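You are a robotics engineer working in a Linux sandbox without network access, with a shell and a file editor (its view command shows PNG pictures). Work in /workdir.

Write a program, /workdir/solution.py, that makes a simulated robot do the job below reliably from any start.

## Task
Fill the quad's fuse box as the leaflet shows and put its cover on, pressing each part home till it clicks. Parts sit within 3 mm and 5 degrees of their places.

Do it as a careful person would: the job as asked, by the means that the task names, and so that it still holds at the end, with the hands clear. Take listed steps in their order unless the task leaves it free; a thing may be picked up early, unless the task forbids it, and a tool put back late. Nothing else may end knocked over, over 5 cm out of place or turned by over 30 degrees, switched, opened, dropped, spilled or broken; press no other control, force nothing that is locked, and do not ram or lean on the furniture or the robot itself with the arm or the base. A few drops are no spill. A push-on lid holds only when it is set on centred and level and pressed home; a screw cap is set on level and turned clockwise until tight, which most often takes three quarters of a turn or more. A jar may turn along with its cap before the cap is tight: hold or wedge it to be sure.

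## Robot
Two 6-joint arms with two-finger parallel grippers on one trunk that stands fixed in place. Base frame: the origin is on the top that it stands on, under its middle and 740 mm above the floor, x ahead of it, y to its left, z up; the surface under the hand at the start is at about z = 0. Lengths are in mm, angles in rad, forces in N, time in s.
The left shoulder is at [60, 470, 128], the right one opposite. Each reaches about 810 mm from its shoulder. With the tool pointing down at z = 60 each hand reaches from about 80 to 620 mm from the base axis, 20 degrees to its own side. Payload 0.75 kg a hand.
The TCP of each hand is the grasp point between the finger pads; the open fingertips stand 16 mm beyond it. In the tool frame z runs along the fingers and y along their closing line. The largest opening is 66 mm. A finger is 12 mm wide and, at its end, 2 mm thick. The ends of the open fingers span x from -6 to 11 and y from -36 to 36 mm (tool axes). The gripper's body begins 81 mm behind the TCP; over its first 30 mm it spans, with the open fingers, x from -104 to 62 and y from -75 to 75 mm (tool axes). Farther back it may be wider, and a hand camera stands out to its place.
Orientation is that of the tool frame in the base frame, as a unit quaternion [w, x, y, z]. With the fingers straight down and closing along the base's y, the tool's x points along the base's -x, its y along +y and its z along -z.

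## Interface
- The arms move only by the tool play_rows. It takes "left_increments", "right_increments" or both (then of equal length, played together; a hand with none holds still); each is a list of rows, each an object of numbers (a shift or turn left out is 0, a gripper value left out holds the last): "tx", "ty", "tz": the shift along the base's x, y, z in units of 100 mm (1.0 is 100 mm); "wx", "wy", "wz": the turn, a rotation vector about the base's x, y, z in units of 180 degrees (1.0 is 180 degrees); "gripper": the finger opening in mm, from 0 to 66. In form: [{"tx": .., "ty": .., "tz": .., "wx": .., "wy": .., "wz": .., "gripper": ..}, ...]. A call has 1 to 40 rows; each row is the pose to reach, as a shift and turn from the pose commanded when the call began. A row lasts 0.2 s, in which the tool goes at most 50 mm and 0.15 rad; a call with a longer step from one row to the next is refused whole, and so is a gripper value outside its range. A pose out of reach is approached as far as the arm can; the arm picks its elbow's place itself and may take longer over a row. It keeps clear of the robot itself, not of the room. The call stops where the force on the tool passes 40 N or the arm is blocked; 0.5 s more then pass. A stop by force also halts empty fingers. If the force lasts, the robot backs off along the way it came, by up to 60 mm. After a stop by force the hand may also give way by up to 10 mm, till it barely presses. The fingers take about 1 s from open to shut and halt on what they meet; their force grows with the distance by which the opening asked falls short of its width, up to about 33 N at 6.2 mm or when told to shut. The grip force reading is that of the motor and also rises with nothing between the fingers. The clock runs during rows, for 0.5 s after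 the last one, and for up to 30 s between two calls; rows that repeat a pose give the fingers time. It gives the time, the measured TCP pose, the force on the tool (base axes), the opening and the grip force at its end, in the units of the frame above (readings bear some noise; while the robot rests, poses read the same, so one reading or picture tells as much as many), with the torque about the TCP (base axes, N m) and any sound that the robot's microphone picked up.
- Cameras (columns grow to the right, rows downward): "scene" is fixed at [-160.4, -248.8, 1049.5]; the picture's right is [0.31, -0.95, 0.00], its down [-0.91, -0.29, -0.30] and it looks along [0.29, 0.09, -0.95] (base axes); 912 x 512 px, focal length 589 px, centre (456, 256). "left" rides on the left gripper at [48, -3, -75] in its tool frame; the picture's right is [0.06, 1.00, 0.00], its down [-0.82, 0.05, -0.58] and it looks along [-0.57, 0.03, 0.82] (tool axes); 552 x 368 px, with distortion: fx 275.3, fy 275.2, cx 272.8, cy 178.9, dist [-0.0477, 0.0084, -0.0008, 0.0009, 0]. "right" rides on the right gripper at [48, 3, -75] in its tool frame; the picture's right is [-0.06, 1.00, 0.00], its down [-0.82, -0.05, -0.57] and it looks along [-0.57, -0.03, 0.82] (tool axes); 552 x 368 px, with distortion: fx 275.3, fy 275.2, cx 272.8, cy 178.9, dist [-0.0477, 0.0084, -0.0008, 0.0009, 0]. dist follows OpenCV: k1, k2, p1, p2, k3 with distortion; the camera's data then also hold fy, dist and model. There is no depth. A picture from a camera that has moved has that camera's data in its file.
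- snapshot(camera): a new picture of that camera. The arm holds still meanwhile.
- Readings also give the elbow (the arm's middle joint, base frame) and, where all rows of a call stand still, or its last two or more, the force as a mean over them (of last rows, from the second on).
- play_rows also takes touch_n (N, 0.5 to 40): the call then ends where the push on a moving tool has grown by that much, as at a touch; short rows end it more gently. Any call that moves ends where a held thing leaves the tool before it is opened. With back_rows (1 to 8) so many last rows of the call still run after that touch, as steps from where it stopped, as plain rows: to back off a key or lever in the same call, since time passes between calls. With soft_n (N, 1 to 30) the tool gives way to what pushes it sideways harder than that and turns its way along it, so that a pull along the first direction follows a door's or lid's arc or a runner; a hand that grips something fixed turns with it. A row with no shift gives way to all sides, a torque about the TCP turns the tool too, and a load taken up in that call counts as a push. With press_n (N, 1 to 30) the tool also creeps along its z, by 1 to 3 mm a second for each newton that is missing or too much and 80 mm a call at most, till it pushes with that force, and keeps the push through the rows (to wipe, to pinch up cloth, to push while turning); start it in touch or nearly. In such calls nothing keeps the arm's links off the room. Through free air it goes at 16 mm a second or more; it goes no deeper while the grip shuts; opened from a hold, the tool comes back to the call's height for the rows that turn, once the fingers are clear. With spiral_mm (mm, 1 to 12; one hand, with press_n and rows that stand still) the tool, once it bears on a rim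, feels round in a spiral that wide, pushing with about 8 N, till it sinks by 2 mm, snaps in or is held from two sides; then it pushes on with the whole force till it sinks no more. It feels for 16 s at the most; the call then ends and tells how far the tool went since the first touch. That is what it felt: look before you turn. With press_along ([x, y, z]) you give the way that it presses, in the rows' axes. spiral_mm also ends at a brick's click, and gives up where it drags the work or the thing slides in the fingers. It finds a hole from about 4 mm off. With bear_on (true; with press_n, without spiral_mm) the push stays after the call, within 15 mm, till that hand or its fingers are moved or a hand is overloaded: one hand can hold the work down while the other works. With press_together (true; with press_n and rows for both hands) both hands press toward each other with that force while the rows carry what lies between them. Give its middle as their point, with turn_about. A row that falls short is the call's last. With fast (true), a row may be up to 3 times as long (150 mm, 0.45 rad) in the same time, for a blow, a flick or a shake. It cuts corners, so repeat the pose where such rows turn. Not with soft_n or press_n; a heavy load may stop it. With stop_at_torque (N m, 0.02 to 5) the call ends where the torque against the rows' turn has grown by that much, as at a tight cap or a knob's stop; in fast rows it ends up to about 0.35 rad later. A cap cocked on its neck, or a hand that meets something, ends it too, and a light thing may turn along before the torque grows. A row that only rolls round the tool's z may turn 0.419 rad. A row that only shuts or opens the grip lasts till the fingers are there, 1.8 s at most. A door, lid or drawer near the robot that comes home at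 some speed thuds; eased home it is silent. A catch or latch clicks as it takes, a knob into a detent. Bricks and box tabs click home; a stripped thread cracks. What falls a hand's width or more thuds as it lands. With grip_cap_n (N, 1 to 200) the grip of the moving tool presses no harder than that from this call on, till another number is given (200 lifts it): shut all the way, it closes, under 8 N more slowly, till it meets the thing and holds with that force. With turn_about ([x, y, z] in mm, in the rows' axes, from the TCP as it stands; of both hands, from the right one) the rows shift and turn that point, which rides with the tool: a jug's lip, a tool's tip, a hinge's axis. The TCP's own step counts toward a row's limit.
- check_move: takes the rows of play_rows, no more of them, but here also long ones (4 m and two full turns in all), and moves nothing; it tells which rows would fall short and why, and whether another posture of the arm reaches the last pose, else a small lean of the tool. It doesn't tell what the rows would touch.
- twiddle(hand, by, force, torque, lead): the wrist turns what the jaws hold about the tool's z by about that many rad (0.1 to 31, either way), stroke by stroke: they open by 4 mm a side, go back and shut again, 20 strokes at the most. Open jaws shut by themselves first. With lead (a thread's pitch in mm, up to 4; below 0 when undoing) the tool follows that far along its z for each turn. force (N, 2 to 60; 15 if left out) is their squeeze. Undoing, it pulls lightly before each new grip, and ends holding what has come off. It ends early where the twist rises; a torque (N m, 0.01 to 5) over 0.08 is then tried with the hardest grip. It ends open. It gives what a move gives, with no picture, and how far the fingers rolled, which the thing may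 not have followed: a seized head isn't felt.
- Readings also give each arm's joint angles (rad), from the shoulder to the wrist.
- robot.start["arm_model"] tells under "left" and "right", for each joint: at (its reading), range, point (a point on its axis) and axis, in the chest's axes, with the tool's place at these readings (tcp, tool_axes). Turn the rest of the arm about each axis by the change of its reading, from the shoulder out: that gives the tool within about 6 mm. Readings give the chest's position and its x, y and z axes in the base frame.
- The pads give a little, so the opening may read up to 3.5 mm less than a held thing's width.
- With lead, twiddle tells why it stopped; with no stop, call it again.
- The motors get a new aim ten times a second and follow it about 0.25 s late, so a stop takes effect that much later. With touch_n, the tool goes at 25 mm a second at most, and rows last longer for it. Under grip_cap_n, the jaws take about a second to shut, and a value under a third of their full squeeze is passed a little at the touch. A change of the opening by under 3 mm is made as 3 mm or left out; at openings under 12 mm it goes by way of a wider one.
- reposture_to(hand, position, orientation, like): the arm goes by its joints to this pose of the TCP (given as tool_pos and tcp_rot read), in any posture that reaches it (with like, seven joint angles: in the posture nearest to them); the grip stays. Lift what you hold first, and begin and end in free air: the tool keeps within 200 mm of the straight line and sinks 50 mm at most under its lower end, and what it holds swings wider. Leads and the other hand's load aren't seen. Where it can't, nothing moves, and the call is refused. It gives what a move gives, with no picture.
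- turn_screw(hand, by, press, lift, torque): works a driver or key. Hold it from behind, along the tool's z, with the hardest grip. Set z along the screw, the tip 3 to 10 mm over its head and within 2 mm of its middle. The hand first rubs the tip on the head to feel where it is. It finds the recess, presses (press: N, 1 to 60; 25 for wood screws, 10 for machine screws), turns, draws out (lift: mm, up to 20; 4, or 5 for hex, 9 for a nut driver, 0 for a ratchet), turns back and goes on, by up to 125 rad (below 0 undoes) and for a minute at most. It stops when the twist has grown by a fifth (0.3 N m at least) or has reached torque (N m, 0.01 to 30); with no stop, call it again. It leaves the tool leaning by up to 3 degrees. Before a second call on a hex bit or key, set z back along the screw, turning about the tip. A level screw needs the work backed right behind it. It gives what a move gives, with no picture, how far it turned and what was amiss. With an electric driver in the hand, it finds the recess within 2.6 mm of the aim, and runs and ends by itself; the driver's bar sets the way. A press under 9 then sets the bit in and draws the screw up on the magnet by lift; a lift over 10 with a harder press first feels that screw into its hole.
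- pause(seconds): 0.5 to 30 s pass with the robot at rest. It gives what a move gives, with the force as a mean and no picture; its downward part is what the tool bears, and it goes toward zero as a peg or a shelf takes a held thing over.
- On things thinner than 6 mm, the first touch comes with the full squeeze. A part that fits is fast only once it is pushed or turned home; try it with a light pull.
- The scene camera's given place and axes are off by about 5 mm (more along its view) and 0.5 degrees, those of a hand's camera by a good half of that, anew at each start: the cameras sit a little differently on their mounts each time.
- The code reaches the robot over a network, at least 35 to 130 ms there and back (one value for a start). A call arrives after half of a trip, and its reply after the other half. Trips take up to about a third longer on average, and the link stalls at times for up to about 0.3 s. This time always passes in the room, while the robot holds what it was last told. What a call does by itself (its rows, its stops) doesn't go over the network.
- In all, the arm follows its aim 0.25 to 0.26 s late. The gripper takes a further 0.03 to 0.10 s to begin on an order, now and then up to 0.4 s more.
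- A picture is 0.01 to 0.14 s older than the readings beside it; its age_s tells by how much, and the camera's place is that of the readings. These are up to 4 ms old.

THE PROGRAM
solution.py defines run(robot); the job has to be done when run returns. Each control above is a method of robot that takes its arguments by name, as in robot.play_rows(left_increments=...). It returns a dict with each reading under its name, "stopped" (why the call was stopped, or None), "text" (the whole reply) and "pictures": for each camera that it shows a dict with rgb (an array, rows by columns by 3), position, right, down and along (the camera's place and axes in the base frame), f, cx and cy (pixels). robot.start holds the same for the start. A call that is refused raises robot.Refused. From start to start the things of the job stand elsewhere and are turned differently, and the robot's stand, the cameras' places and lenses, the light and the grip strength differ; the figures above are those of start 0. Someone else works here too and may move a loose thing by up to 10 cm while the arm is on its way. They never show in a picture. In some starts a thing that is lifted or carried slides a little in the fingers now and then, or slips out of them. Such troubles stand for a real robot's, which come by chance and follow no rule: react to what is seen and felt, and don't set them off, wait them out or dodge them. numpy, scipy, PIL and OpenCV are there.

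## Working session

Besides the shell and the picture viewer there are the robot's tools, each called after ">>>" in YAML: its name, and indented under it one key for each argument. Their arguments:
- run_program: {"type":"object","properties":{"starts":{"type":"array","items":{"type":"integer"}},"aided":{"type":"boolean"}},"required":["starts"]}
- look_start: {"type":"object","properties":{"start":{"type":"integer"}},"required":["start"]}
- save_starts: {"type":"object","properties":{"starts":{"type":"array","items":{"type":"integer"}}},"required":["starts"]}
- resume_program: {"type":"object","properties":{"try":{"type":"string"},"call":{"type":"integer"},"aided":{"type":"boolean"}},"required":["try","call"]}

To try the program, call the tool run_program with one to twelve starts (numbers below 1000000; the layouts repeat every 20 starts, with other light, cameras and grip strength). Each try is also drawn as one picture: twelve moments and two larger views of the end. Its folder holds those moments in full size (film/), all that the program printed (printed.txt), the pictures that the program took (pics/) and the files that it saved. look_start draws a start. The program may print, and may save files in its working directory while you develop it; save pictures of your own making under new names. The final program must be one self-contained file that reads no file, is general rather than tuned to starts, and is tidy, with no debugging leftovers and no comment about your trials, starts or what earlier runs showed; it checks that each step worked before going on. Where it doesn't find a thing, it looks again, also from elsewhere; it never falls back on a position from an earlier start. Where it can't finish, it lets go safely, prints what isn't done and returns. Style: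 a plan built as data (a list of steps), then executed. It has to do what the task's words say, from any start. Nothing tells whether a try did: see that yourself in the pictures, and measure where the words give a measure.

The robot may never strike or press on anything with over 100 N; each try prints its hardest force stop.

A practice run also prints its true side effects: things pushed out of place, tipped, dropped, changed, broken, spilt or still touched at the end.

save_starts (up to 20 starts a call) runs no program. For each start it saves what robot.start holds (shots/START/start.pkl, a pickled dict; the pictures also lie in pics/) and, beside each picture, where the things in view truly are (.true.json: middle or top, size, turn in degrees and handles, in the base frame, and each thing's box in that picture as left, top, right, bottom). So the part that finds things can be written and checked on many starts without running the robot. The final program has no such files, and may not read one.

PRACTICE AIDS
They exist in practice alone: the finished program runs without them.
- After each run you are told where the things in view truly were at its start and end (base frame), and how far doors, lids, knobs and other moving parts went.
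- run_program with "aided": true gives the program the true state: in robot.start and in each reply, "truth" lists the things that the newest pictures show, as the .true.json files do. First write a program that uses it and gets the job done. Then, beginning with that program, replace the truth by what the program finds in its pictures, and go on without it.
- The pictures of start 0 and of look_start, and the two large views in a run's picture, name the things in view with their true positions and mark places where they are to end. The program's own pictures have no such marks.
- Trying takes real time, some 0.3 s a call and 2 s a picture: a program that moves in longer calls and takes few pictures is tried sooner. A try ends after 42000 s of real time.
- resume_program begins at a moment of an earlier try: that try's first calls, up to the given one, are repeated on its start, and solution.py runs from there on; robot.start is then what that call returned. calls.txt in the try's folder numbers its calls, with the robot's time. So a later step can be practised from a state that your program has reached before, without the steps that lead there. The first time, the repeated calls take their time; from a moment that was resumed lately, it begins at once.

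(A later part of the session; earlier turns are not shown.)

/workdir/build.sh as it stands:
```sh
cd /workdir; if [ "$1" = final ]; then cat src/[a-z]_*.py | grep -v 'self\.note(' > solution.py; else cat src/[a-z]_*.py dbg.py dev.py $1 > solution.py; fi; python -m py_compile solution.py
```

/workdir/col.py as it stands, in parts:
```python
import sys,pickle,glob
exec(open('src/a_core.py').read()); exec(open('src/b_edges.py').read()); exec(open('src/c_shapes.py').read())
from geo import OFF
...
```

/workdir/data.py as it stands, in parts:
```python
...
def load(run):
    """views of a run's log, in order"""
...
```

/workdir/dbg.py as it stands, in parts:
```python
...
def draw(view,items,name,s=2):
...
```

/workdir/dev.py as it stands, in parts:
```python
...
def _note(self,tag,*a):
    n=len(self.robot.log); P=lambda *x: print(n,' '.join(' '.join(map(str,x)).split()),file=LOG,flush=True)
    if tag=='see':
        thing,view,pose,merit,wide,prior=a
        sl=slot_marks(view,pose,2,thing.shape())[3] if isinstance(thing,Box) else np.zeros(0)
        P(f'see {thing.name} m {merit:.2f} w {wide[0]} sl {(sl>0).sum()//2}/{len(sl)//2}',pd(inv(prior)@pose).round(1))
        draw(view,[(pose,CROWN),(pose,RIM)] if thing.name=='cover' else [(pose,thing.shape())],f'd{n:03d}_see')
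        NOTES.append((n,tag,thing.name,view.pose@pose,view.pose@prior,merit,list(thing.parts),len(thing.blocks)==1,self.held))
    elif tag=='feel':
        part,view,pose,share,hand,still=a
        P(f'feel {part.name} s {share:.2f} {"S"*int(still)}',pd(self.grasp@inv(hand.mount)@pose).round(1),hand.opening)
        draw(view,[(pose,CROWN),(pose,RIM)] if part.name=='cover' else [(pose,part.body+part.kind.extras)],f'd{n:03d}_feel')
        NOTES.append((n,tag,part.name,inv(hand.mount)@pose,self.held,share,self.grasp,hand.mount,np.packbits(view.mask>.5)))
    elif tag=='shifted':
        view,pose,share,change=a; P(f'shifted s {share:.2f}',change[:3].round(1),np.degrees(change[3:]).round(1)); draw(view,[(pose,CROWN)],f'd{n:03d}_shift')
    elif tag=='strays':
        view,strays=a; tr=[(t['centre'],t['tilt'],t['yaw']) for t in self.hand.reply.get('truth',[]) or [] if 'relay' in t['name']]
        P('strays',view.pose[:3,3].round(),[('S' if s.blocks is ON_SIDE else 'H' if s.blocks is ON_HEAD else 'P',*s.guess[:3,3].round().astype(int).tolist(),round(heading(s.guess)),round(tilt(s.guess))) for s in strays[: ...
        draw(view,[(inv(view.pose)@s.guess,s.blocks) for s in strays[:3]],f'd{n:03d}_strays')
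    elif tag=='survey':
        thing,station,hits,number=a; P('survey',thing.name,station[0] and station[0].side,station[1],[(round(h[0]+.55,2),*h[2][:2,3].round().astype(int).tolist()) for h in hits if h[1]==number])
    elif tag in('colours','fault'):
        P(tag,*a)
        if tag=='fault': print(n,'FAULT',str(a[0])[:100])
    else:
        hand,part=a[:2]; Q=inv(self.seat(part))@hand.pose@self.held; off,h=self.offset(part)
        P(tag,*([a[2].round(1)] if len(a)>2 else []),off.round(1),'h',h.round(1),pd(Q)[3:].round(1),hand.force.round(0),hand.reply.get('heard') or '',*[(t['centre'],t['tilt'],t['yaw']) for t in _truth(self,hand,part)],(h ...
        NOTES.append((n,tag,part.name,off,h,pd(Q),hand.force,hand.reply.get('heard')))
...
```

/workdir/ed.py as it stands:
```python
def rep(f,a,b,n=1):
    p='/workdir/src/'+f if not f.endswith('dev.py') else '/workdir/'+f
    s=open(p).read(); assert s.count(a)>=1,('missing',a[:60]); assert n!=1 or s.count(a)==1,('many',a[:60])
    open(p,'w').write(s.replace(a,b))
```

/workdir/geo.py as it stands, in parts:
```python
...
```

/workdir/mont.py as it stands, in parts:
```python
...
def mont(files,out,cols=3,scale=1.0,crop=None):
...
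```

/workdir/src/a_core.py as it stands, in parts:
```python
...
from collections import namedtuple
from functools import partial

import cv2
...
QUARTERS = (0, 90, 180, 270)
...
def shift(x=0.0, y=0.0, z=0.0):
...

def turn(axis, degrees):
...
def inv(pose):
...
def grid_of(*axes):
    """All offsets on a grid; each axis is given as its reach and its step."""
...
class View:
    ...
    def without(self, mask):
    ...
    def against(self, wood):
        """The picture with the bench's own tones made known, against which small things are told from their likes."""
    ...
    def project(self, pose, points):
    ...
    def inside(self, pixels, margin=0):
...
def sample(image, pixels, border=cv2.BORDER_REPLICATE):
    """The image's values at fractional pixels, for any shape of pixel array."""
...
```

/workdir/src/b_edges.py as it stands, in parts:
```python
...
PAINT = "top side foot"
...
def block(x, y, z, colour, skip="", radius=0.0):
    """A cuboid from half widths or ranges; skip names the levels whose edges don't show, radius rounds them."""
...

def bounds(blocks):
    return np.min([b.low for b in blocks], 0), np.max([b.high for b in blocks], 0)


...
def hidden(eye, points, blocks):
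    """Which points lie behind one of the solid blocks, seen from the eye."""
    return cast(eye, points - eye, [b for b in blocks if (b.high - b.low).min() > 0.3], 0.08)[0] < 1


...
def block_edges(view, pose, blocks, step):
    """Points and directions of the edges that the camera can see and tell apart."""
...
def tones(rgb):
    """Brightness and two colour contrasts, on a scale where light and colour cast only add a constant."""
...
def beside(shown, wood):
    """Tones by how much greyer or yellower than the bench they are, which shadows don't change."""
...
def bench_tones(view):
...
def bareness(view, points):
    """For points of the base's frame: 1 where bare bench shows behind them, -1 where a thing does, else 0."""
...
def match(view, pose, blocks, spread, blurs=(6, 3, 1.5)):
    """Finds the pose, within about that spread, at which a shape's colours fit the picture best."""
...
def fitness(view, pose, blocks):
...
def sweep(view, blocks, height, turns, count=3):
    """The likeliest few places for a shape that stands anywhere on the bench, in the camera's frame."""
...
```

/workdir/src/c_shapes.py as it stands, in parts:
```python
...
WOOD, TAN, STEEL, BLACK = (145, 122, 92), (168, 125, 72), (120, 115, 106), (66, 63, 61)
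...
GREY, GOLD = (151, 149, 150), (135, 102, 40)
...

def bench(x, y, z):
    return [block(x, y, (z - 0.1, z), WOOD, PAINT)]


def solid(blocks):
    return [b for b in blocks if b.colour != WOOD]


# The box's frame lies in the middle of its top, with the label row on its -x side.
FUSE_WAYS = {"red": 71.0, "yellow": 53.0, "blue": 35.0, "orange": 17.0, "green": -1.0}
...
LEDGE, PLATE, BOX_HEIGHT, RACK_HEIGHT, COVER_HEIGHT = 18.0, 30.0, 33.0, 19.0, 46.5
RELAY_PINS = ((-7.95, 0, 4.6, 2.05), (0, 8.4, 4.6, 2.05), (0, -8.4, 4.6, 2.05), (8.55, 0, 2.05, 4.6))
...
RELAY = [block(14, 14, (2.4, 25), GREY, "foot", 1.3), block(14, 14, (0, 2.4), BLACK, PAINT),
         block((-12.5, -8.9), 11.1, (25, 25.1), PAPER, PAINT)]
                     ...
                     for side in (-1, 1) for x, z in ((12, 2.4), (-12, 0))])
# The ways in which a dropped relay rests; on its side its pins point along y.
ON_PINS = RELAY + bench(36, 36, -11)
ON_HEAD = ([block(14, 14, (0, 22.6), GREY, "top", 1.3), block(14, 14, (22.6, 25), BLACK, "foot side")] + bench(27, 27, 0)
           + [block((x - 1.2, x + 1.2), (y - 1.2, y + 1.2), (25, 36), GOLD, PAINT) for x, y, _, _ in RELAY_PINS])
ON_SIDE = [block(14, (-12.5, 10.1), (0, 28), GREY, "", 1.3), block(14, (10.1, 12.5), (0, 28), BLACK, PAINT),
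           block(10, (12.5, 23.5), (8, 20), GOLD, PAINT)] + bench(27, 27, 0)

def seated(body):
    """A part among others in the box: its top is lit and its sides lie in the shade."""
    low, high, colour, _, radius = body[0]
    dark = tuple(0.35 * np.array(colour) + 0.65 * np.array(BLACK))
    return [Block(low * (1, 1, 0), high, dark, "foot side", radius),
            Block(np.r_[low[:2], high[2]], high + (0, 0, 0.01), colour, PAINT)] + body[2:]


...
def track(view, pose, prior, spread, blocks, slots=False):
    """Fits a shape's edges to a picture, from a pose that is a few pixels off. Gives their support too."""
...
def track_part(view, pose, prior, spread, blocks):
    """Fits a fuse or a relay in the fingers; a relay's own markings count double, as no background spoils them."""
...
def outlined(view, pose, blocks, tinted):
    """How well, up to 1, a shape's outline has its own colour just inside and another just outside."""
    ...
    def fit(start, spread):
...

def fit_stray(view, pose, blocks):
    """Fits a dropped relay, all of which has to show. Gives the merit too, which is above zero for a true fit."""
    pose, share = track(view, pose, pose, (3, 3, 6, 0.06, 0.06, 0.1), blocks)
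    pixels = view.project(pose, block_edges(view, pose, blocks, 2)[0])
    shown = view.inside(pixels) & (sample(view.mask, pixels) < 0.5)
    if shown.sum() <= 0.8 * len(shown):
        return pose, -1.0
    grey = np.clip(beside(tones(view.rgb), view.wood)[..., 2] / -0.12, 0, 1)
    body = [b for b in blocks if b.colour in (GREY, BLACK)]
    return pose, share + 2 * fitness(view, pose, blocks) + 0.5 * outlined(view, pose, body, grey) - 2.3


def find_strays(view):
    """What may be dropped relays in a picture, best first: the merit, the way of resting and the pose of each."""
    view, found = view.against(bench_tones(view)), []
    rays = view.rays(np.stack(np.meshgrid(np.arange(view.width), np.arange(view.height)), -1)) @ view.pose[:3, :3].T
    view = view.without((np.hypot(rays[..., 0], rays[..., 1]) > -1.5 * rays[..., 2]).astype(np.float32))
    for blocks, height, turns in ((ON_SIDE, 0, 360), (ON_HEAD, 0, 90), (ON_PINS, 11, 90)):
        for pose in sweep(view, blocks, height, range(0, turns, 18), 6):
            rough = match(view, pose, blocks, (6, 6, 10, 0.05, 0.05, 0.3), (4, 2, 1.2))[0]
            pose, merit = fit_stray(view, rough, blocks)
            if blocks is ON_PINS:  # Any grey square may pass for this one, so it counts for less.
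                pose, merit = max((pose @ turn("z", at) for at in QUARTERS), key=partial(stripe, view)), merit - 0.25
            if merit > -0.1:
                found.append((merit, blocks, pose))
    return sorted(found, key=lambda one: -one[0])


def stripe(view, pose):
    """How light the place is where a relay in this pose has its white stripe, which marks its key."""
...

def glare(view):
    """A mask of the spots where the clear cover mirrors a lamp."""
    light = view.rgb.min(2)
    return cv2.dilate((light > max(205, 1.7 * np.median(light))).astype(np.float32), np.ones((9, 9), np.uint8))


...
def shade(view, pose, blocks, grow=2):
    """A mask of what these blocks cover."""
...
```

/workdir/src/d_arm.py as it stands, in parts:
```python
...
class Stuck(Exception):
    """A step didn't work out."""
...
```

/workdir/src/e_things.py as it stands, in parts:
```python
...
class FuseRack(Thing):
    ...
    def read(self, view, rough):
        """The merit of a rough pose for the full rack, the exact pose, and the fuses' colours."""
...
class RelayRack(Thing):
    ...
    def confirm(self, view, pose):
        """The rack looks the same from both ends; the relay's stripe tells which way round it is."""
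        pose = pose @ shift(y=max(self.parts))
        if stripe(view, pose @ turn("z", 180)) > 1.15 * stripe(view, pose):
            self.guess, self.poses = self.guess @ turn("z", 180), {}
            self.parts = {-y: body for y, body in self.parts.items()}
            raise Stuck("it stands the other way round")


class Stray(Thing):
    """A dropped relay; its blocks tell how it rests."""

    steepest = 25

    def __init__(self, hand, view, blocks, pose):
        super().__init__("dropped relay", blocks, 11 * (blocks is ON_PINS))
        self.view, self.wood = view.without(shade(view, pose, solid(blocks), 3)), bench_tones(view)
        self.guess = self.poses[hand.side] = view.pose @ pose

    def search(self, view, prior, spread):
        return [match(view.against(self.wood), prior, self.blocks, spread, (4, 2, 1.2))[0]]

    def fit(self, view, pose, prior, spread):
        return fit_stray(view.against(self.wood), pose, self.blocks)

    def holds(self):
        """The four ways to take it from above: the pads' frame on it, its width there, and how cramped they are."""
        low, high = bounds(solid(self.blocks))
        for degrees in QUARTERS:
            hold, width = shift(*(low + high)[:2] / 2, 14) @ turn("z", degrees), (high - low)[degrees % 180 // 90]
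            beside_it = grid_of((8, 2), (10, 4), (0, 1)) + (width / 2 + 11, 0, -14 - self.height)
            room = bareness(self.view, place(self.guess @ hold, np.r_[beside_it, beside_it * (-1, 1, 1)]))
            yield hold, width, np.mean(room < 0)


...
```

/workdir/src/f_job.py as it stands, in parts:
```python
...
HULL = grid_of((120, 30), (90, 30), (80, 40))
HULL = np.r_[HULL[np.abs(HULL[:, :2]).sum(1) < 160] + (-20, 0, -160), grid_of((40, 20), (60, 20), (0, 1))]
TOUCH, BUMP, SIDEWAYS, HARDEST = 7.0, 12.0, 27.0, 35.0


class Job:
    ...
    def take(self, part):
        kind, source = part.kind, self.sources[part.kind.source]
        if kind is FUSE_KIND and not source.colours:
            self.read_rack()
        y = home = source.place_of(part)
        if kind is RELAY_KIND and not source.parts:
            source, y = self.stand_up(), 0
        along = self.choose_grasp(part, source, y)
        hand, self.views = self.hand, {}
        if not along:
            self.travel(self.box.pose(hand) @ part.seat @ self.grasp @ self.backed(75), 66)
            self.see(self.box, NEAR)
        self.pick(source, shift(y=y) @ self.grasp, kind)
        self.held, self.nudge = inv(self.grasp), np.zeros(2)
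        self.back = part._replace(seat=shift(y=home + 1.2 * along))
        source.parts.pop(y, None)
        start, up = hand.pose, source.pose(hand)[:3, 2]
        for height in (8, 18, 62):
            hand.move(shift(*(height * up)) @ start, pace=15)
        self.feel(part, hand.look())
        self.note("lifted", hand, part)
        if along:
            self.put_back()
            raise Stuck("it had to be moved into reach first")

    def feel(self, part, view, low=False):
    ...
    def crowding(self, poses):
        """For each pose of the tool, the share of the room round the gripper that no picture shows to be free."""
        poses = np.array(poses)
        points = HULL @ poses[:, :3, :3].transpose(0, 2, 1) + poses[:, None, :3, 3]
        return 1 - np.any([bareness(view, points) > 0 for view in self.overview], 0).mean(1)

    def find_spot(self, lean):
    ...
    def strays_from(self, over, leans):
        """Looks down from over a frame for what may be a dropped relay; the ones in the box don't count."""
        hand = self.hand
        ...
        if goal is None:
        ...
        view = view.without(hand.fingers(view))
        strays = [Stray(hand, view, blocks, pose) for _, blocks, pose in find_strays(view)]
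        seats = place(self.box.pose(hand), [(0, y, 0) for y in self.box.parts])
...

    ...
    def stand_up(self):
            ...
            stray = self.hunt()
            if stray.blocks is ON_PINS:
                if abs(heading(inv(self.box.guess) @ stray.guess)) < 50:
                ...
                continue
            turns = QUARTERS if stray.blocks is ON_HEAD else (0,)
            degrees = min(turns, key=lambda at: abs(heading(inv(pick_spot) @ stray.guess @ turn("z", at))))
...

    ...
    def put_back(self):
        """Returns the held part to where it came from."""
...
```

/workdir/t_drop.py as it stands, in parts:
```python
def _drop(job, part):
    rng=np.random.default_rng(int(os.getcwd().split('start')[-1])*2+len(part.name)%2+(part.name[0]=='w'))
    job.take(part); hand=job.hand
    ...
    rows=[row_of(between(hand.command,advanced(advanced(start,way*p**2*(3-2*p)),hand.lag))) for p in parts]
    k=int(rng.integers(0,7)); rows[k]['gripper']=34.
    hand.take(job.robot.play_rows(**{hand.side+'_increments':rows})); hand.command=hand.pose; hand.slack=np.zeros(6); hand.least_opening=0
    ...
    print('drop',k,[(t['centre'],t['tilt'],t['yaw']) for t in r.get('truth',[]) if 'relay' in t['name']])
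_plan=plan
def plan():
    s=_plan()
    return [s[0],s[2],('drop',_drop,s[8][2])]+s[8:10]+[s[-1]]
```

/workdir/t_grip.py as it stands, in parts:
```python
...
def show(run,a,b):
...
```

```bash
cd /workdir && python - <<'E'
from ed import rep
s=open('src/c_shapes.py').read()
a=s.index('def fit_stray('); b=s.index('def glare(')
s=s[:a]+'''def striped(view, pose):
    """Whether the relay's white stripe, which marks its key, shows where this pose has it."""
    spots = grid_of((1, 1), (8, 1), (0, 1)) + np.array([[(-10.7, 0, 25)], [(10.7, 0, 25)]])
    near, far = np.median(sample(view.rgb, view.project(pose, spots)), (1, 2))
    return near > 1.15 * far


def fit_stray(view, pose, prior, spread, blocks):
    """Fits a dropped relay, all of which has to show. Gives the merit too, which is above zero for a true fit."""
    pose, share = track(view, pose, prior, spread, blocks)
    pixels = view.project(pose, block_edges(view, pose, blocks, 2)[0])
    shown = view.inside(pixels) & (sample(view.mask, pixels) < 0.5)
    if shown.sum() <= 0.8 * len(shown) or blocks is ON_PINS and not striped(view, pose):
        return pose, -1.0
    grey = np.clip(beside(tones(view.rgb), view.wood)[..., 2] / -0.12, 0, 1)
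    body = [b for b in blocks if b.colour in (GREY, BLACK)]
    merit = share + 2 * fitness(view, pose, blocks) + 0.5 * outlined(view, pose, body, grey) - 2.3
    return (track_part(view, pose, prior, spread, RELAY)[0], merit + 0.3) if blocks is ON_PINS else (pose, merit)


def find_strays(view):
    """What may be dropped relays in a picture, best first: the merit, the way of resting and the pose of each."""
    view, found, spread = view.against(bench_tones(view)), [], (6, 6, 10, 0.05, 0.05, 0.3)
    rays = view.rays(np.stack(np.meshgrid(np.arange(view.width), np.arange(view.height)), -1)) @ view.pose[:3, :3].T
    view = view.without((np.hypot(rays[..., 0], rays[..., 1]) > -1.5 * rays[..., 2]).astype(np.float32))
    for blocks, height, turns in ((ON_SIDE, 0, 360), (ON_HEAD, 0, 90), (ON_PINS, 11, 90)):
        for pose in sweep(view, blocks, height, range(0, turns, 18), 6):
            rough = match(view, pose, blocks, spread, (4, 2, 1.2))[0]
            starts = [rough @ turn("z", degrees) for degrees in QUARTERS]
            pose, merit = max((fit_stray(view, start, start, spread, blocks) for start in starts), key=lambda fit: fit[1])
            if merit > -0.1:
                found.append((merit, blocks, pose))
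    return sorted(found, key=lambda one: -one[0])


'''+s[b:]
open('src/c_shapes.py','w').write(s)
rep('a_core.py','from functools import partial\n','')
rep('e_things.py','''        pose = pose @ shift(y=max(self.parts))
        if stripe(view, pose @ turn("z", 180)) > 1.15 * stripe(view, pose):''','''        if striped(view, pose @ shift(y=max(self.parts)) @ turn("z", 180)):''')
rep('e_things.py','fit_stray(view.against(self.wood), pose, self.blocks)','fit_stray(view.against(self.wood), pose, prior, spread, self.blocks)')
E
cat > s1.py <<'E'
exec(open('data.py').read())
import re
if __name__=='__main__':
  res=[]
  runs=sorted(sum([glob.glob(f"runs/{n}_*") for n in sys.argv[2:]],[]))
  for r in runs[int(sys.argv[1])::2]:
    vs=load(r[5:]); on=False
    calls=[int(l.split()[0])-1 for l in open(r+'/notes.txt') if ' strays ' in l]
    for v in vs:
        if v.side=='scene' and v.call>20: on=True
        if calls:
            if v.call not in calls: continue
        elif v.side=='scene' or not on or not (abs(v.opening-50)<1.5 or v.pose[2,3]>215 and v.opening>60 and v.pose[2,3]<300): continue
        t0=time.time()
        c=[('S' if b is ON_SIDE else 'H' if b is ON_HEAD else 'P',b,p,0,m,0) for m,b,p in find_strays(v)]; tr=[t for t in v.truth if 'relay' in t['name']]
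        res.append((r,v.call,v.pose,tr,c))
        s=''
        for name,blocks,pose,share,like,sc in c[:4]:
            W=v.pose@pose; d=[np.linalg.norm(W[:2,3]-t['centre'][:2]) for t in tr]; 
            lab='-' if not d or min(d)>45 else {0:'P',90:'S',180:'H'}[int(round(tr[np.argmin(d)]['tilt']/90)*90)]
            s+=f' {name}{lab}{like*100:.0f}'
        print(r[6:8]+'_'+r[-2:],v.call+1,int(v.pose[2,3]),s,flush=True)
  pickle.dump(res,open('v/s1_%s.pkl'%sys.argv[1],'wb'))
E
export OMP_NUM_THREADS=1; time (python s1.py 0 029 030 > v/o0.txt & python s1.py 1 029 030 > v/o1.txt; wait); sort -s -k1,1 v/o0.txt v/o1.txt | awk '{k=$1; $1=""; if(k!=p){printf "\n%s:",k;p=k}; printf "%s |",$0}'
```

```text
29_20: 29 275 SS94 PS47 P-15 P-14 | 32 224 | 36 185 SS89 SS89 PS22 | 40 160 SS87 SS87 | 82 275 SS89 SS89 PS45 P--2 | 85 226 P-9 | 89 185 HH25 P-22 P-19 | 93 160 PS28 HH19 P-16 P--3 |
29_21: 29 274 SS79 P-3 P-1 HS-1 | 32 225 SS73 SS73 P-22 | 36 184 SS66 PS21 P-6 P-6 | 40 160 SS69 SS68 PS3 | 83 274 SS83 PS15 P-10 HS2 | 86 225 SS71 SS70 P-25 PS17 | 90 185 SS94 SS94 SS40 | 94 160 SS18 |
29_22: 33 275 P-10 P--8 | 36 224 SS58 P-23 P--2 | 40 183 SS103 SS85 PS78 | 44 160 SS96 SS92 P-43 SP-2 | 87 276 P-22 P-1 P--0 P--6 | 90 224 S-79 P-15 |
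29_23: 38 275 P-33 P-20 P-4 | 41 225 P-30 | 45 185 PS91 SS90 SS68 SS65 | 49 162 SS73 SS64 | 92 274 P-42 P-14 P-11 P-2 | 95 225 P-13 P-0 | 99 185 P-64 P-51 SP39 SP15 | 103 160 SP-3 SP-5 |
29_24: 34 275 H-60 P-9 S-5 P-1 | 37 224 H-35 P-4 | 79 275 H-59 P-3 | 82 225 H-40 |
29_25: 30 274 SS57 P--4 | 33 224 SS69 PS-1 P--2 | 37 184 SS83 PS68 | 41 160 SS93 SS71 PS46 P-30 | 68 275 P--8 | 71 225 SS72 P-23 PS-1 | 75 184 SS94 SS94 PS74 S--1 | 79 159 PS90 SS88 SS82 |
29_31: 37 275 SS59 SS42 | 40 224 P--3 | 44 184 SS54 SS39 | 48 159 SS60 SS20 | 74 274 SS57 SS44 P-7 | 77 225 P-4 |
29_32: 34 274 P-26 P-19 P-6 | 37 226 HH84 PH75 P-39 SH-7 | 41 186 P-51 HH44 P-25 PH18 | 45 161 HH67 PH43 P--2 | 71 276 P-27 P-10 P-5 | 74 224 HH81 P-45 SH5 PH-8 | 78 188 HH78 PH75 HH47 PH19 | 82 161 HH88 HH74 PH38 PH31 |
30_20: 117 297 SS49 S--2 | 121 196 P-24 SS23 SS-6 | 153 198 H-47 P-13 P-9 | 185 200 SS71 PS65 | 226 199 SS60 SS60 PS52 PP8 | 260 194 PP111 SP44 SP32 | 285 196 HH58 PH30 PH15 | 289 297 P--2 | 293 295 HH54 PH52 P--2 | 299 181 PH69 HH48 | 349 199 H-62 P-35 P-10 S--3 | 386 199 H-55 P-12 | 422 199 SS72 SS71 PS54 | 463 200 PS68 SS62 SS53 P--0 | 500 195 PP117 SP34 | 526 197 SS22 | 530 296 | 534 295 SS93 SS90 PS58 P-1 | 540 183 SS87 SS74 PS37 | 581 198 SS82 SS79 PS50 PS20 | 615 197 PP117 SP37 |
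30_21: 113 291 SS61 | 117 193 SS53 SS19 P-2 | 138 193 PS107 SS77 SS65 SS62 | 170 194 SS83 SS81 PS13 | 204 191 PP125 SP50 SP26 SP-6 | 243 194 PP126 SP41 SP41 SP-3 |
30_25: 102 287 PP72 SP42 HP34 SP34 | 106 189 | 110 191 P--5 SP-9 | 123 189 PP44 SP-6 | 152 191 PP107 SP9 SP8 |
30_31: 119 287 SS61 SS58 PS52 | 123 190 SS40 | 161 191 SS91 PS88 P-43 P-41 | 195 191 SS98 P-59 PS43 P-30 | 232 192 PP98 P-34 SP28 SP25 | 269 191 PP109 P-46 P-37 SP11 |
real	6m56.284s
user	13m3.363s
sys	0m2.759s
```

```bash
cd /workdir && python - <<'E'
from ed import rep
rep('c_shapes.py','''def striped(view, pose):
    """Whether the relay's white stripe, which marks its key, shows where this pose has it."""
    spots = grid_of((1, 1), (8, 1), (0, 1)) + np.array([[(-10.7, 0, 25)], [(10.7, 0, 25)]])
    near, far = np.median(sample(view.rgb, view.project(pose, spots)), (1, 2))
    return near > 1.15 * far
''','''def striped(view, pose, plain_at=(-5, 10.7)):
    """Whether the relay's white stripe, which marks its key, stands out from these other places on its top."""
    spots = grid_of((1, 1), (8, 1), (0, 1)) + np.array([[(x, 0, 25)] for x in (-10.7, *plain_at)])
    stripe, *others = np.median(sample(view.rgb, view.project(pose, spots)), (1, 2))
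    return stripe > 1.15 * max(others) and max(others) < 1.2 * min(others)
''')
rep('e_things.py','''@ turn("z", 180)):''','''@ turn("z", 180), plain_at=[10.7]):''')
rep('c_shapes.py','merit + 0.3) if','merit + 0.15) if')
E
export OMP_NUM_THREADS=1; time (python s1.py 0 029 030 > v/o0.txt & python s1.py 1 029 030 > v/o1.txt; wait); sort -s -k1,1 v/o0.txt v/o1.txt | awk '{k=$1; $1=""; if(k!=p){printf "\n%s:",k;p=k}; printf "%s |",$0}'
```

```text
29_20: 29 275 SS94 | 32 224 | 36 185 SS89 SS89 | 40 160 SS87 SS87 | 82 275 SS89 SS89 | 85 226 | 89 185 HH25 P-7 | 93 160 HH19 |
29_21: 29 274 SS79 HS-1 | 32 225 SS73 SS73 P-5 | 36 184 SS66 | 40 160 SS69 SS68 | 83 274 SS83 HS2 S--8 | 86 225 SS71 SS70 | 90 185 SS94 SS94 SS40 | 94 160 SS18 |
29_22: 33 275 | 36 224 SS58 | 40 183 SS103 SS85 | 44 160 SS96 SS92 SP-2 | 87 276 | 90 224 S-79 |
29_23: 38 275 | 41 225 | 45 185 SS90 SS68 SS65 P-16 | 49 162 SS73 SS64 | 92 274 | 95 225 | 99 185 SP39 SP15 HP-6 | 103 160 SP-3 SP-5 |
29_24: 34 275 H-60 S-5 S--7 | 37 224 H-35 | 79 275 H-59 | 82 225 H-40 |
29_25: 30 274 SS57 | 33 224 SS69 | 37 184 SS83 | 41 160 SS93 SS71 | 68 275 | 71 225 SS72 | 75 184 SS94 SS94 S--1 | 79 159 SS88 SS82 |
29_31: 37 275 SS59 SS42 | 40 224 | 44 184 SS54 SS39 | 48 159 SS60 SS20 | 74 274 SS57 SS44 | 77 225 |
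29_32: 34 274 | 37 226 HH84 PH60 SH-7 | 41 186 HH44 P-35 P-10 PH3 | 45 161 HH67 PH28 | 71 276 | 74 224 HH81 SH5 | 78 188 HH78 HH47 | 82 161 HH88 HH74 PH23 PH16 |
30_20: 117 297 SS49 S--2 | 121 196 SS23 SS-6 | 153 198 H-47 P--2 | 185 200 SS71 | 226 199 SS60 SS60 | 260 194 PP96 SP44 SP32 | 285 196 HH58 PH15 | 289 297 | 293 295 HH54 | 299 181 PH54 HH48 | 349 199 H-62 S--3 | 386 199 H-55 | 422 199 SS72 SS71 | 463 200 SS62 SS53 | 500 195 PP102 SP34 | 526 197 SS22 | 530 296 | 534 295 SS93 SS90 | 540 183 SS87 SS74 | 581 198 SS82 SS79 | 615 197 PP102 SP37 |
30_21: 113 291 SS61 | 117 193 SS53 SS19 | 138 193 SS77 SS65 SS62 | 170 194 SS83 SS81 | 204 191 PP110 SP50 SP26 SP-6 | 243 194 PP111 SP41 SP41 SP-3 |
30_25: 102 287 PP57 SP42 HP34 SP34 | 106 189 | 110 191 SP-9 | 123 189 PP29 SP-6 | 152 191 PP92 SP9 SP8 |
30_31: 119 287 SS61 SS58 | 123 190 SS40 | 161 191 SS91 SS39 SS25 | 195 191 SS98 | 232 192 PP83 SP28 SP25 | 269 191 PP94 SP11 |
real	6m38.761s
user	12m32.142s
sys	0m2.404s
```

```bash
cd /workdir && python - <<'E'
exec(open('data.py').read())
res=pickle.load(open('v/s1_0.pkl','rb'))+pickle.load(open('v/s1_1.pkl','rb'))
want=[('029_start1023',99),('029_start1023',103),('030_start1025',106),('030_start1025',110),('030_start1020',299),('029_start1032',41)]
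ims=[];cache={}
for run,call in want:
    vs=cache.setdefault(run,load(run)); v=[v for v in vs if v.call==call-1][0]
    c=[r for r in res if r[0].endswith(run) and r[1]==call-1][0][4]
    ims.append(draw(v,[(p,b) for n,b,p,*_ in c[:2]],None,1))
mont(ims,'v/a.png',3,1)
cache={}
for r,call,vp,tr,c in res:
    for n,b,p,_,m,_ in c:
        if n=='P':
            if r not in cache: cache={r:load(r[5:])}
            v=[v for v in cache[r] if v.call==call][0]
            spots = grid_of((1, 1), (8, 1), (0, 1)) + np.array([[(x, 0, 25)] for x in (-10.7,-5,10.7)])
            print(r[-2:],call+1,round(m,2),np.median(sample(v.rgb, v.project(p, spots)), (1, 2)).round(),end='; ')
E
```

```text
20 89 0.07 [158.  27.  23.]; 20 153 -0.02 [86. 33. 29.]; 20 260 0.96 [182. 115. 118.]; 20 285 0.15 [55. 40. 36.]; 20 299 0.54 [42. 33. 30.]; 20 500 1.02 [211. 133. 134.]; 20 615 1.02 [198. 121. 116.]; 25 102 0.57 [226. 150. 149.]; 25 123 0.29 [207. 127. 123.]; 25 152 0.92 [206. 128. 123.]; 21 32 0.05 [94. 56. 61.]; 23 45 0.16 [110.  36.  39.]; 32 37 0.6 [45. 35. 36.]; 32 41 0.35 [48. 36. 35.]; 32 41 0.1 [90. 64. 52.]; 32 41 0.03 [55. 44. 38.]; 32 45 0.28 [44. 32. 33.]; 32 82 0.23 [104.  52.  44.]; 32 82 0.16 [45. 34. 31.]; 21 204 1.1 [214. 132. 134.]; 21 243 1.11 [216. 130. 129.]; 31 232 0.83 [151.  95.  96.]; 31 269 0.94 [144.  92.  94.]; 
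```

View /workdir/v/a.png

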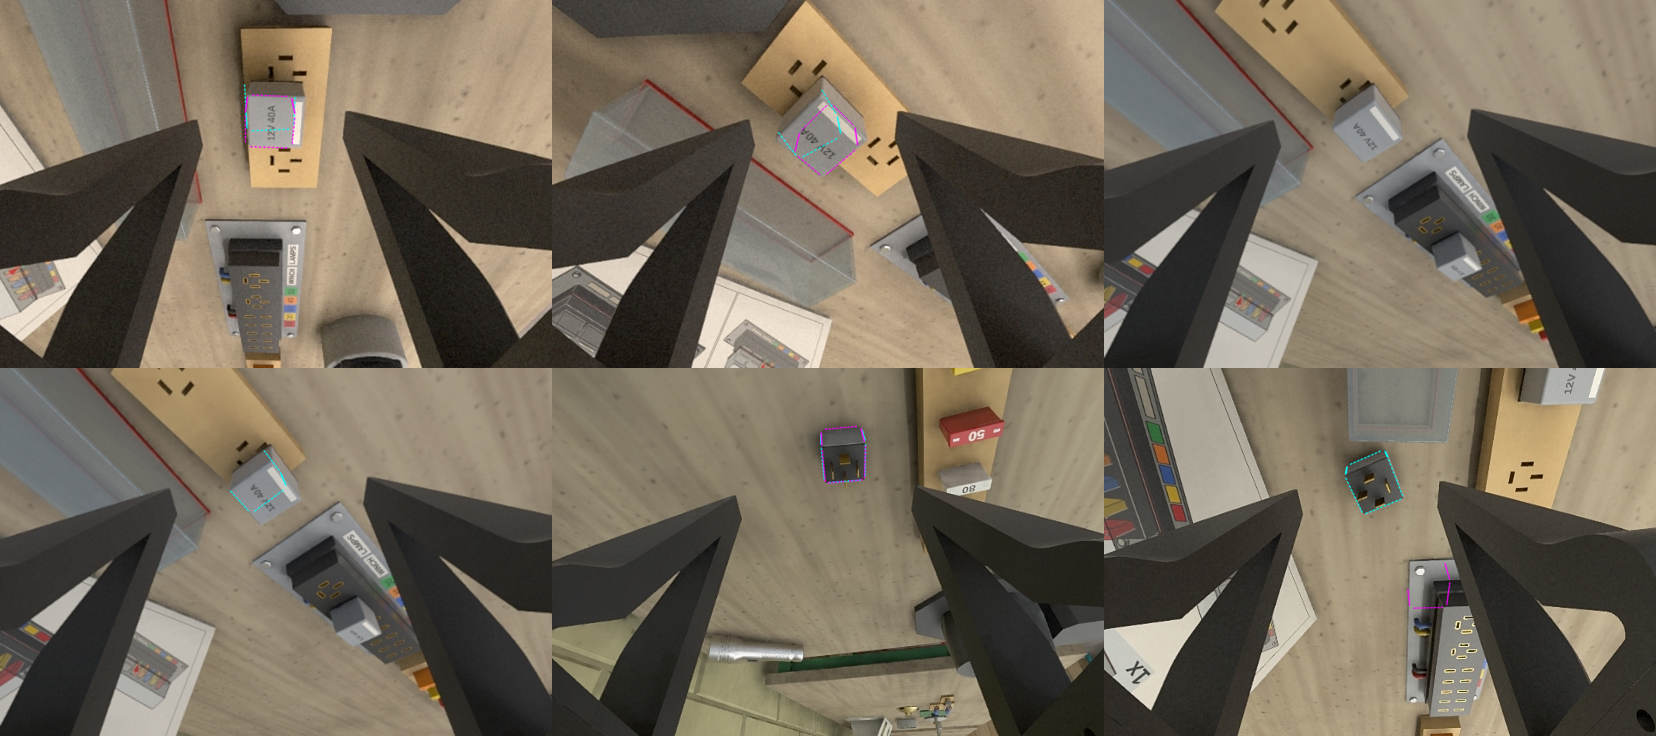

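```bash
cd /workdir && python - <<'E'
from ed import rep
rep('c_shapes.py','''    return stripe > 1.15 * max(others) and max(others) < 1.2 * min(others)
''','''    return stripe > 1.15 * max(others) and min(others) > max(max(others) / 1.2, np.median(view.rgb[view.mask < 0.5]) / 2)
''')
rep('c_shapes.py','''(ON_HEAD, 0, 90), (ON_PINS, 11, 90)):
        for pose in sweep(view, blocks, height, range(0, turns, 18), 6):''','''(ON_HEAD, 0, 90), (ON_PINS, 11, 90), (ON_PINS, 30, 90)):
        for pose in sweep(view, blocks, height, range(0, turns, 18), 5):''')
rep('c_shapes.py','''    return (track_part(view, pose, prior, spread, RELAY)[0], merit + 0.15) if blocks is ON_PINS else (pose, merit)
''','''    if blocks is ON_PINS:
        pose = track_part(view, pose, prior, spread, RELAY)[0]
    return pose, merit + 0.15 * (blocks is not ON_SIDE)
''')
rep('f_job.py','''        if along:
            self.put_back()
            raise Stuck("it had to be moved into reach first")
''','''        if along or (inv(self.held) @ hand.tips)[2, 3] < 1.5:
            self.put_back()
            raise Stuck("it couldn't be held as it has to be")
''')
rep('f_job.py','''        return 1 - np.any([bareness(view, points) > 0 for view in self.overview], 0).mean(1)
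''','''        free = np.any([bareness(view, points) > 0 for view in self.overview], 0)
        return 1 - (free & (np.linalg.norm(points[..., :2], axis=-1) > MAST)).mean(1)
''')
rep('f_job.py','''grid_of((40, 20), (60, 20), (0, 1))]
''','''grid_of((40, 20), (60, 20), (0, 1))]
HULL = np.r_[HULL, HULL[::3] * (1.4, 1.4, 1)]
MAST = 70
''')
E
cat > s6.py <<'E'
exec(open('data.py').read())
want=[('029_start1023',(92,95,99,103)),('030_start1025',(102,106,110,123)),('030_start1020',(299,285,260)),('029_start1032',(37,41))]
for run,calls in want[int(sys.argv[1])::2]:
    for v in load(run):
        if v.call+1 in calls:
            print(run,v.call+1,[('S' if b is ON_SIDE else 'H' if b is ON_HEAD else 'P',round(m,2),*(v.pose@p)[:3,3].round().astype(int).tolist()) for m,b,p in find_strays(v)[:3]])
E
export OMP_NUM_THREADS=1; python s6.py 0 & python s6.py 1; wait
```

```text
030_start1025 102 [('P', 0.57, 202, -291, 31), ('P', 0.56, 202, -288, 26), ('H', 0.49, 203, -288, 17)]
030_start1025 106 [('P', 0.52, 207, -290, 32)]
030_start1025 110 [('P', 0.45, 207, -290, 32), ('S', -0.09, 216, -292, 9)]
030_start1025 123 [('P', 0.29, 206, -287, 28), ('P', 0.29, 206, -287, 28)]
029_start1032 37 [('H', 0.99, 349, -318, -2)]
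029_start1032 41 [('H', 0.59, 353, -321, 1)]
029_start1023 92 []
029_start1023 95 []
029_start1023 99 [('S', 0.39, 113, -327, 7), ('S', 0.15, 112, -316, 11), ('H', 0.09, 110, -311, 6)]
029_start1023 103 [('S', -0.03, 119, -328, -2), ('S', -0.05, 119, -311, 1)]
030_start1020 260 [('P', 0.96, 249, 60, 1), ('P', 0.88, 249, 60, 1), ('S', 0.32, 244, 54, 11)]
030_start1020 285 [('H', 0.73, 211, 152, -6)]
030_start1020 299 [('H', 0.63, 208, 153, -6)]
```

```bash
cd /workdir && cat > s6.py <<'E'
exec(open('data.py').read())
for v in load('029_start1023'):
    if v.call+1 in (92,95,99,103):
        t=[t for t in v.truth if 'relay' in t['name'] and t['centre'][2]>30][0]
        v=v.against(bench_tones(v))
        p0=inv(v.pose)@shift(t['centre'][0],t['centre'][1]-12,30)@turn('z',t['yaw']+90)
        for name,B in (('pins',ON_PINS),('tight',RELAY+bench(24,24,-11)),('tan',RELAY+[block(24,40,(-11.1,-11),TAN,PAINT)])):
            p,sc=match(v,p0,B,(8,8,8,.05,.05,.1),(4,2,1.2)); p,share=track(v,p,p,(6,6,10,.05,.05,.3),B)
            grey = np.clip(beside(tones(v.rgb), v.wood)[..., 2] / -0.12, 0, 1)
            print(v.call+1,name,(v.pose@p)[:3,3].round(),round(sc,2),round(share,2),round(fitness(v,p,B),2),round(outlined(v,p,RELAY[:2],grey),2),striped(v,p))
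E
python s6.py
```

```text
92 pins [ 108. -336.   30.] -1.0 0.0 -1.0 0.0 False
92 tight [ 108. -336.   30.] -1.0 0.0 -1.0 0.0 False
92 tan [ 108. -336.   30.] -1.0 0.0 -1.0 0.0 False
95 pins [ 108. -336.   30.] -0.0 0.0 -0.0 0.0 False
95 tight [ 108. -336.   30.] -1.0 0.0 -1.0 0.0 False
95 tan [ 108. -336.   30.] 0.0 0.0 -0.0 0.0 False
99 pins [ 107. -328.   29.] 0.62 0.78 0.59 0.73 True
99 tight [ 107. -324.   29.] 0.82 0.72 0.68 0.78 True
99 tan [ 108. -327.   29.] 0.95 0.82 0.94 0.74 True
103 pins [ 114. -321.   19.] 0.65 0.76 0.62 0.54 True
103 tight [ 116. -320.   14.] 0.78 0.79 0.79 0.56 False
103 tan [ 105. -326.   29.] 0.97 0.84 0.96 0.75 True
```

```bash
cd /workdir && python - <<'E'
from ed import rep
s=open('src/c_shapes.py').read()
a=s.index('# The ways in which a dropped relay rests'); b=s.index('def seated(')
s=s[:a]+'''# The ways in which a dropped relay rests, with the height of its frame; on its side its pins point along y.
Rest = namedtuple("Rest", "blocks height standing")
ON_PINS = Rest(RELAY + bench(36, 36, -11), 11, True)
ON_RACK = Rest(RELAY + bench(24, 40, -11, TAN), 11 + RACK_HEIGHT, True)
ON_HEAD = Rest([block(14, 14, (0, 22.6), GREY, "top", 1.3), block(14, 14, (22.6, 25), BLACK, "foot side")]
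               + [block((x - 1.2, x + 1.2), (y - 1.2, y + 1.2), (25, 36), GOLD, PAINT) for x, y, _, _ in RELAY_PINS]
               + bench(27, 27, 0), 0, False)
ON_SIDE = Rest([block(14, (-12.5, 10.1), (0, 28), GREY, "", 1.3), block(14, (10.1, 12.5), (0, 28), BLACK, PAINT),
                block(10, (12.5, 23.5), (8, 20), GOLD, PAINT)] + bench(27, 27, 0), 0, False)


'''+s[b:]
a=s.index('def fit_stray('); b=s.index('def glare(')
s=s[:a]+'''def fit_stray(view, pose, prior, spread, rest):
    """Fits a dropped relay, all of which has to show. Gives the merit too, which is above zero for a true fit."""
    pose, share = track(view, pose, prior, spread, rest.blocks)
    pixels = view.project(pose, block_edges(view, pose, rest.blocks, 2)[0])
    shown = view.inside(pixels) & (sample(view.mask, pixels) < 0.5)
    if shown.sum() <= 0.8 * len(shown) or rest.standing and not striped(view, pose):
        return pose, -1.0
    grey = np.clip(beside(tones(view.rgb), view.wood)[..., 2] / -0.12, 0, 1)
    merit = share + 2 * fitness(view, pose, rest.blocks) + 0.5 * outlined(view, pose, rest.blocks[:2], grey)
    if rest.standing:
        pose = track_part(view, pose, prior, spread, RELAY)[0]
    return pose, merit - (2.3 if rest is ON_SIDE else 2.15)


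def find_strays(view):
    """What may be dropped relays in a picture, best first: the merit, the way of resting and the pose of each."""
    view, found, spread = view.against(bench_tones(view)), [], (6, 6, 10, 0.05, 0.05, 0.3)
    rays = view.rays(np.stack(np.meshgrid(np.arange(view.width), np.arange(view.height)), -1)) @ view.pose[:3, :3].T
    view = view.without((np.hypot(rays[..., 0], rays[..., 1]) > -1.5 * rays[..., 2]).astype(np.float32))
    for rest, turns in ((ON_SIDE, 360), (ON_HEAD, 90), (ON_PINS, 90), (ON_RACK, 180)):
        for pose in sweep(view, rest.blocks, rest.height, range(0, turns, 18), 5):
            rough = match(view, pose, rest.blocks, spread, (4, 2, 1.2))[0]
            starts = [rough @ turn("z", degrees) for degrees in QUARTERS]
            pose, merit = max((fit_stray(view, start, start, spread, rest) for start in starts), key=lambda fit: fit[1])
            if merit > -0.1:
                found.append((merit, rest, pose))
    return sorted(found, key=lambda one: -one[0])


'''+s[b:]
s=s.replace('''def bench(x, y, z):
    return [block(x, y, (z - 0.1, z), WOOD, PAINT)]


def solid(blocks):
    return [b for b in blocks if b.colour != WOOD]
''','''def bench(x, y, z, colour=WOOD):
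    return [block(x, y, (z - 0.1, z), colour, PAINT)]
''')
open('src/c_shapes.py','w').write(s)
rep('b_edges.py','''def bounds(blocks):''','''def solid(blocks):
    return [b for b in blocks if (b.high - b.low).min() > 0.3]


def bounds(blocks):''')
rep('b_edges.py','[b for b in blocks if (b.high - b.low).min() > 0.3], 0.08)','solid(blocks), 0.08)')
rep('e_things.py','''    """A dropped relay; its blocks tell how it rests."""

    steepest = 25

    def __init__(self, hand, view, blocks, pose):
        super().__init__("dropped relay", blocks, 11 * (blocks is ON_PINS))
        self.view, self.wood = view.without(shade(view, pose, solid(blocks), 3)), bench_tones(view)
''','''    """A dropped relay, and the picture in which it was found."""

    steepest = 25

    def __init__(self, hand, view, rest, pose):
        super().__init__("dropped relay", rest.blocks, rest.height)
        self.rest, self.view, self.wood = rest, view.without(shade(view, pose, solid(rest.blocks), 3)), bench_tones(view)
''')
rep('e_things.py','pose, prior, spread, self.blocks)','pose, prior, spread, self.rest)')
rep('f_job.py','[Stray(hand, view, blocks, pose) for _, blocks, pose in','[Stray(hand, view, rest, pose) for _, rest, pose in')
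rep('f_job.py','if stray.blocks is ON_PINS:','if stray.rest.standing:')
rep('f_job.py','stray.blocks is ON_HEAD','stray.rest is ON_HEAD',0)
rep('dev.py',"'S' if s.blocks is ON_SIDE else 'H' if s.blocks is ON_HEAD else 'P'","'S' if s.rest is ON_SIDE else 'H' if s.rest is ON_HEAD else 'P' if s.rest is ON_PINS else 'R'")
E
cat > s6.py <<'E'
exec(open('data.py').read())
want=[('029_start1023',(99,103)),('030_start1025',(102,106,110,123)),('030_start1020',(117,121,260,500)),('029_start1032',(37,41))]
for run,calls in want[int(sys.argv[1])::2]:
    for v in load(run):
        if v.call+1 in calls:
            print(run,v.call+1,[('S' if b is ON_SIDE else 'H' if b is ON_HEAD else 'P' if b is ON_PINS else 'R',round(m,2),*(v.pose@p)[:3,3].round().astype(int).tolist()) for m,b,p in find_strays(v)[:4]])
E
export OMP_NUM_THREADS=1; python s6.py 0 & python s6.py 1; wait; sh build.sh t_drop.py
```

```text
030_start1025 102 [('R', 0.88, 203, -293, 37), ('R', 0.88, 203, -293, 37), ('P', 0.57, 202, -291, 31), ('H', 0.49, 203, -288, 17)]
030_start1025 106 [('R', 0.87, 207, -290, 32), ('R', -0.07, 216, -288, -13)]
030_start1025 110 [('R', 0.91, 207, -290, 32), ('S', -0.09, 216, -292, 9)]
030_start1025 123 [('R', 0.89, 205, -289, 32), ('R', 0.89, 205, -289, 32), ('P', 0.29, 206, -287, 28)]
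029_start1032 37 [('H', 0.99, 349, -318, -2)]
029_start1032 41 [('H', 0.59, 353, -321, 1)]
029_start1023 99 [('R', 0.91, 107, -329, 34), ('R', 0.87, 107, -329, 34), ('S', 0.39, 113, -327, 7), ('S', 0.15, 112, -316, 11)]
029_start1023 103 [('R', 1.03, 104, -328, 33), ('R', 1.0, 108, -322, 29), ('S', -0.03, 119, -328, -2), ('S', -0.05, 119, -311, 1)]
030_start1020 117 [('S', 0.49, 178, -210, -21)]
030_start1020 121 [('S', 0.23, 168, -216, -8), ('S', -0.06, 167, -217, 0)]
030_start1020 260 [('P', 0.96, 249, 60, 1), ('S', 0.32, 244, 54, 11), ('R', -0.05, 246, 56, 5)]
030_start1020 500 [('P', 1.02, 247, 54, 5), ('S', 0.34, 246, 52, 9), ('R', -0.05, 247, 54, 5)]
```

```bash
cd /workdir && python - <<'E'
s=open('t_drop.py').read()
s=s[:s.index('_plan=plan')].replace("*2+len(part.name)%2+(part.name[0]=='w'))","*7+3)").replace("rng.integers(0,7)","rng.integers(1,8)")+'''_plan=plan
def plan():
    s=_plan(); n=8+int(os.getcwd()[-1])%2
    return s[:n]+[('drop',_drop,s[n][2])]+s[n:]
'''
open('t_drop.py','w').write(s)
E
sh build.sh t_drop.py; cat fin.py
```

```text
import pickle,sys,glob,numpy as np
for d in sorted(glob.glob(f'runs/{sys.argv[1]}_*')):
    start,log=pickle.load(open(d+'/log.pkl','rb')); last={}
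    for n,k,r in log:
        for t in r.get('truth') or []:
            key=t['name'].split()[0]
            if key=='cube': key+=str(int(round((t['centre'][1]+(50 if t['centre'][0]>240 else 0)+129)/34))) if t['centre'][2]<45 and t['centre'][1]>-230 else 'x'
            last[key]=t
    print(d[5:],' '.join(f"{k[:3]}{t['tilt']}" for k,t in last.items() if k not in('white','fuse','flashlight','cubex')))
```

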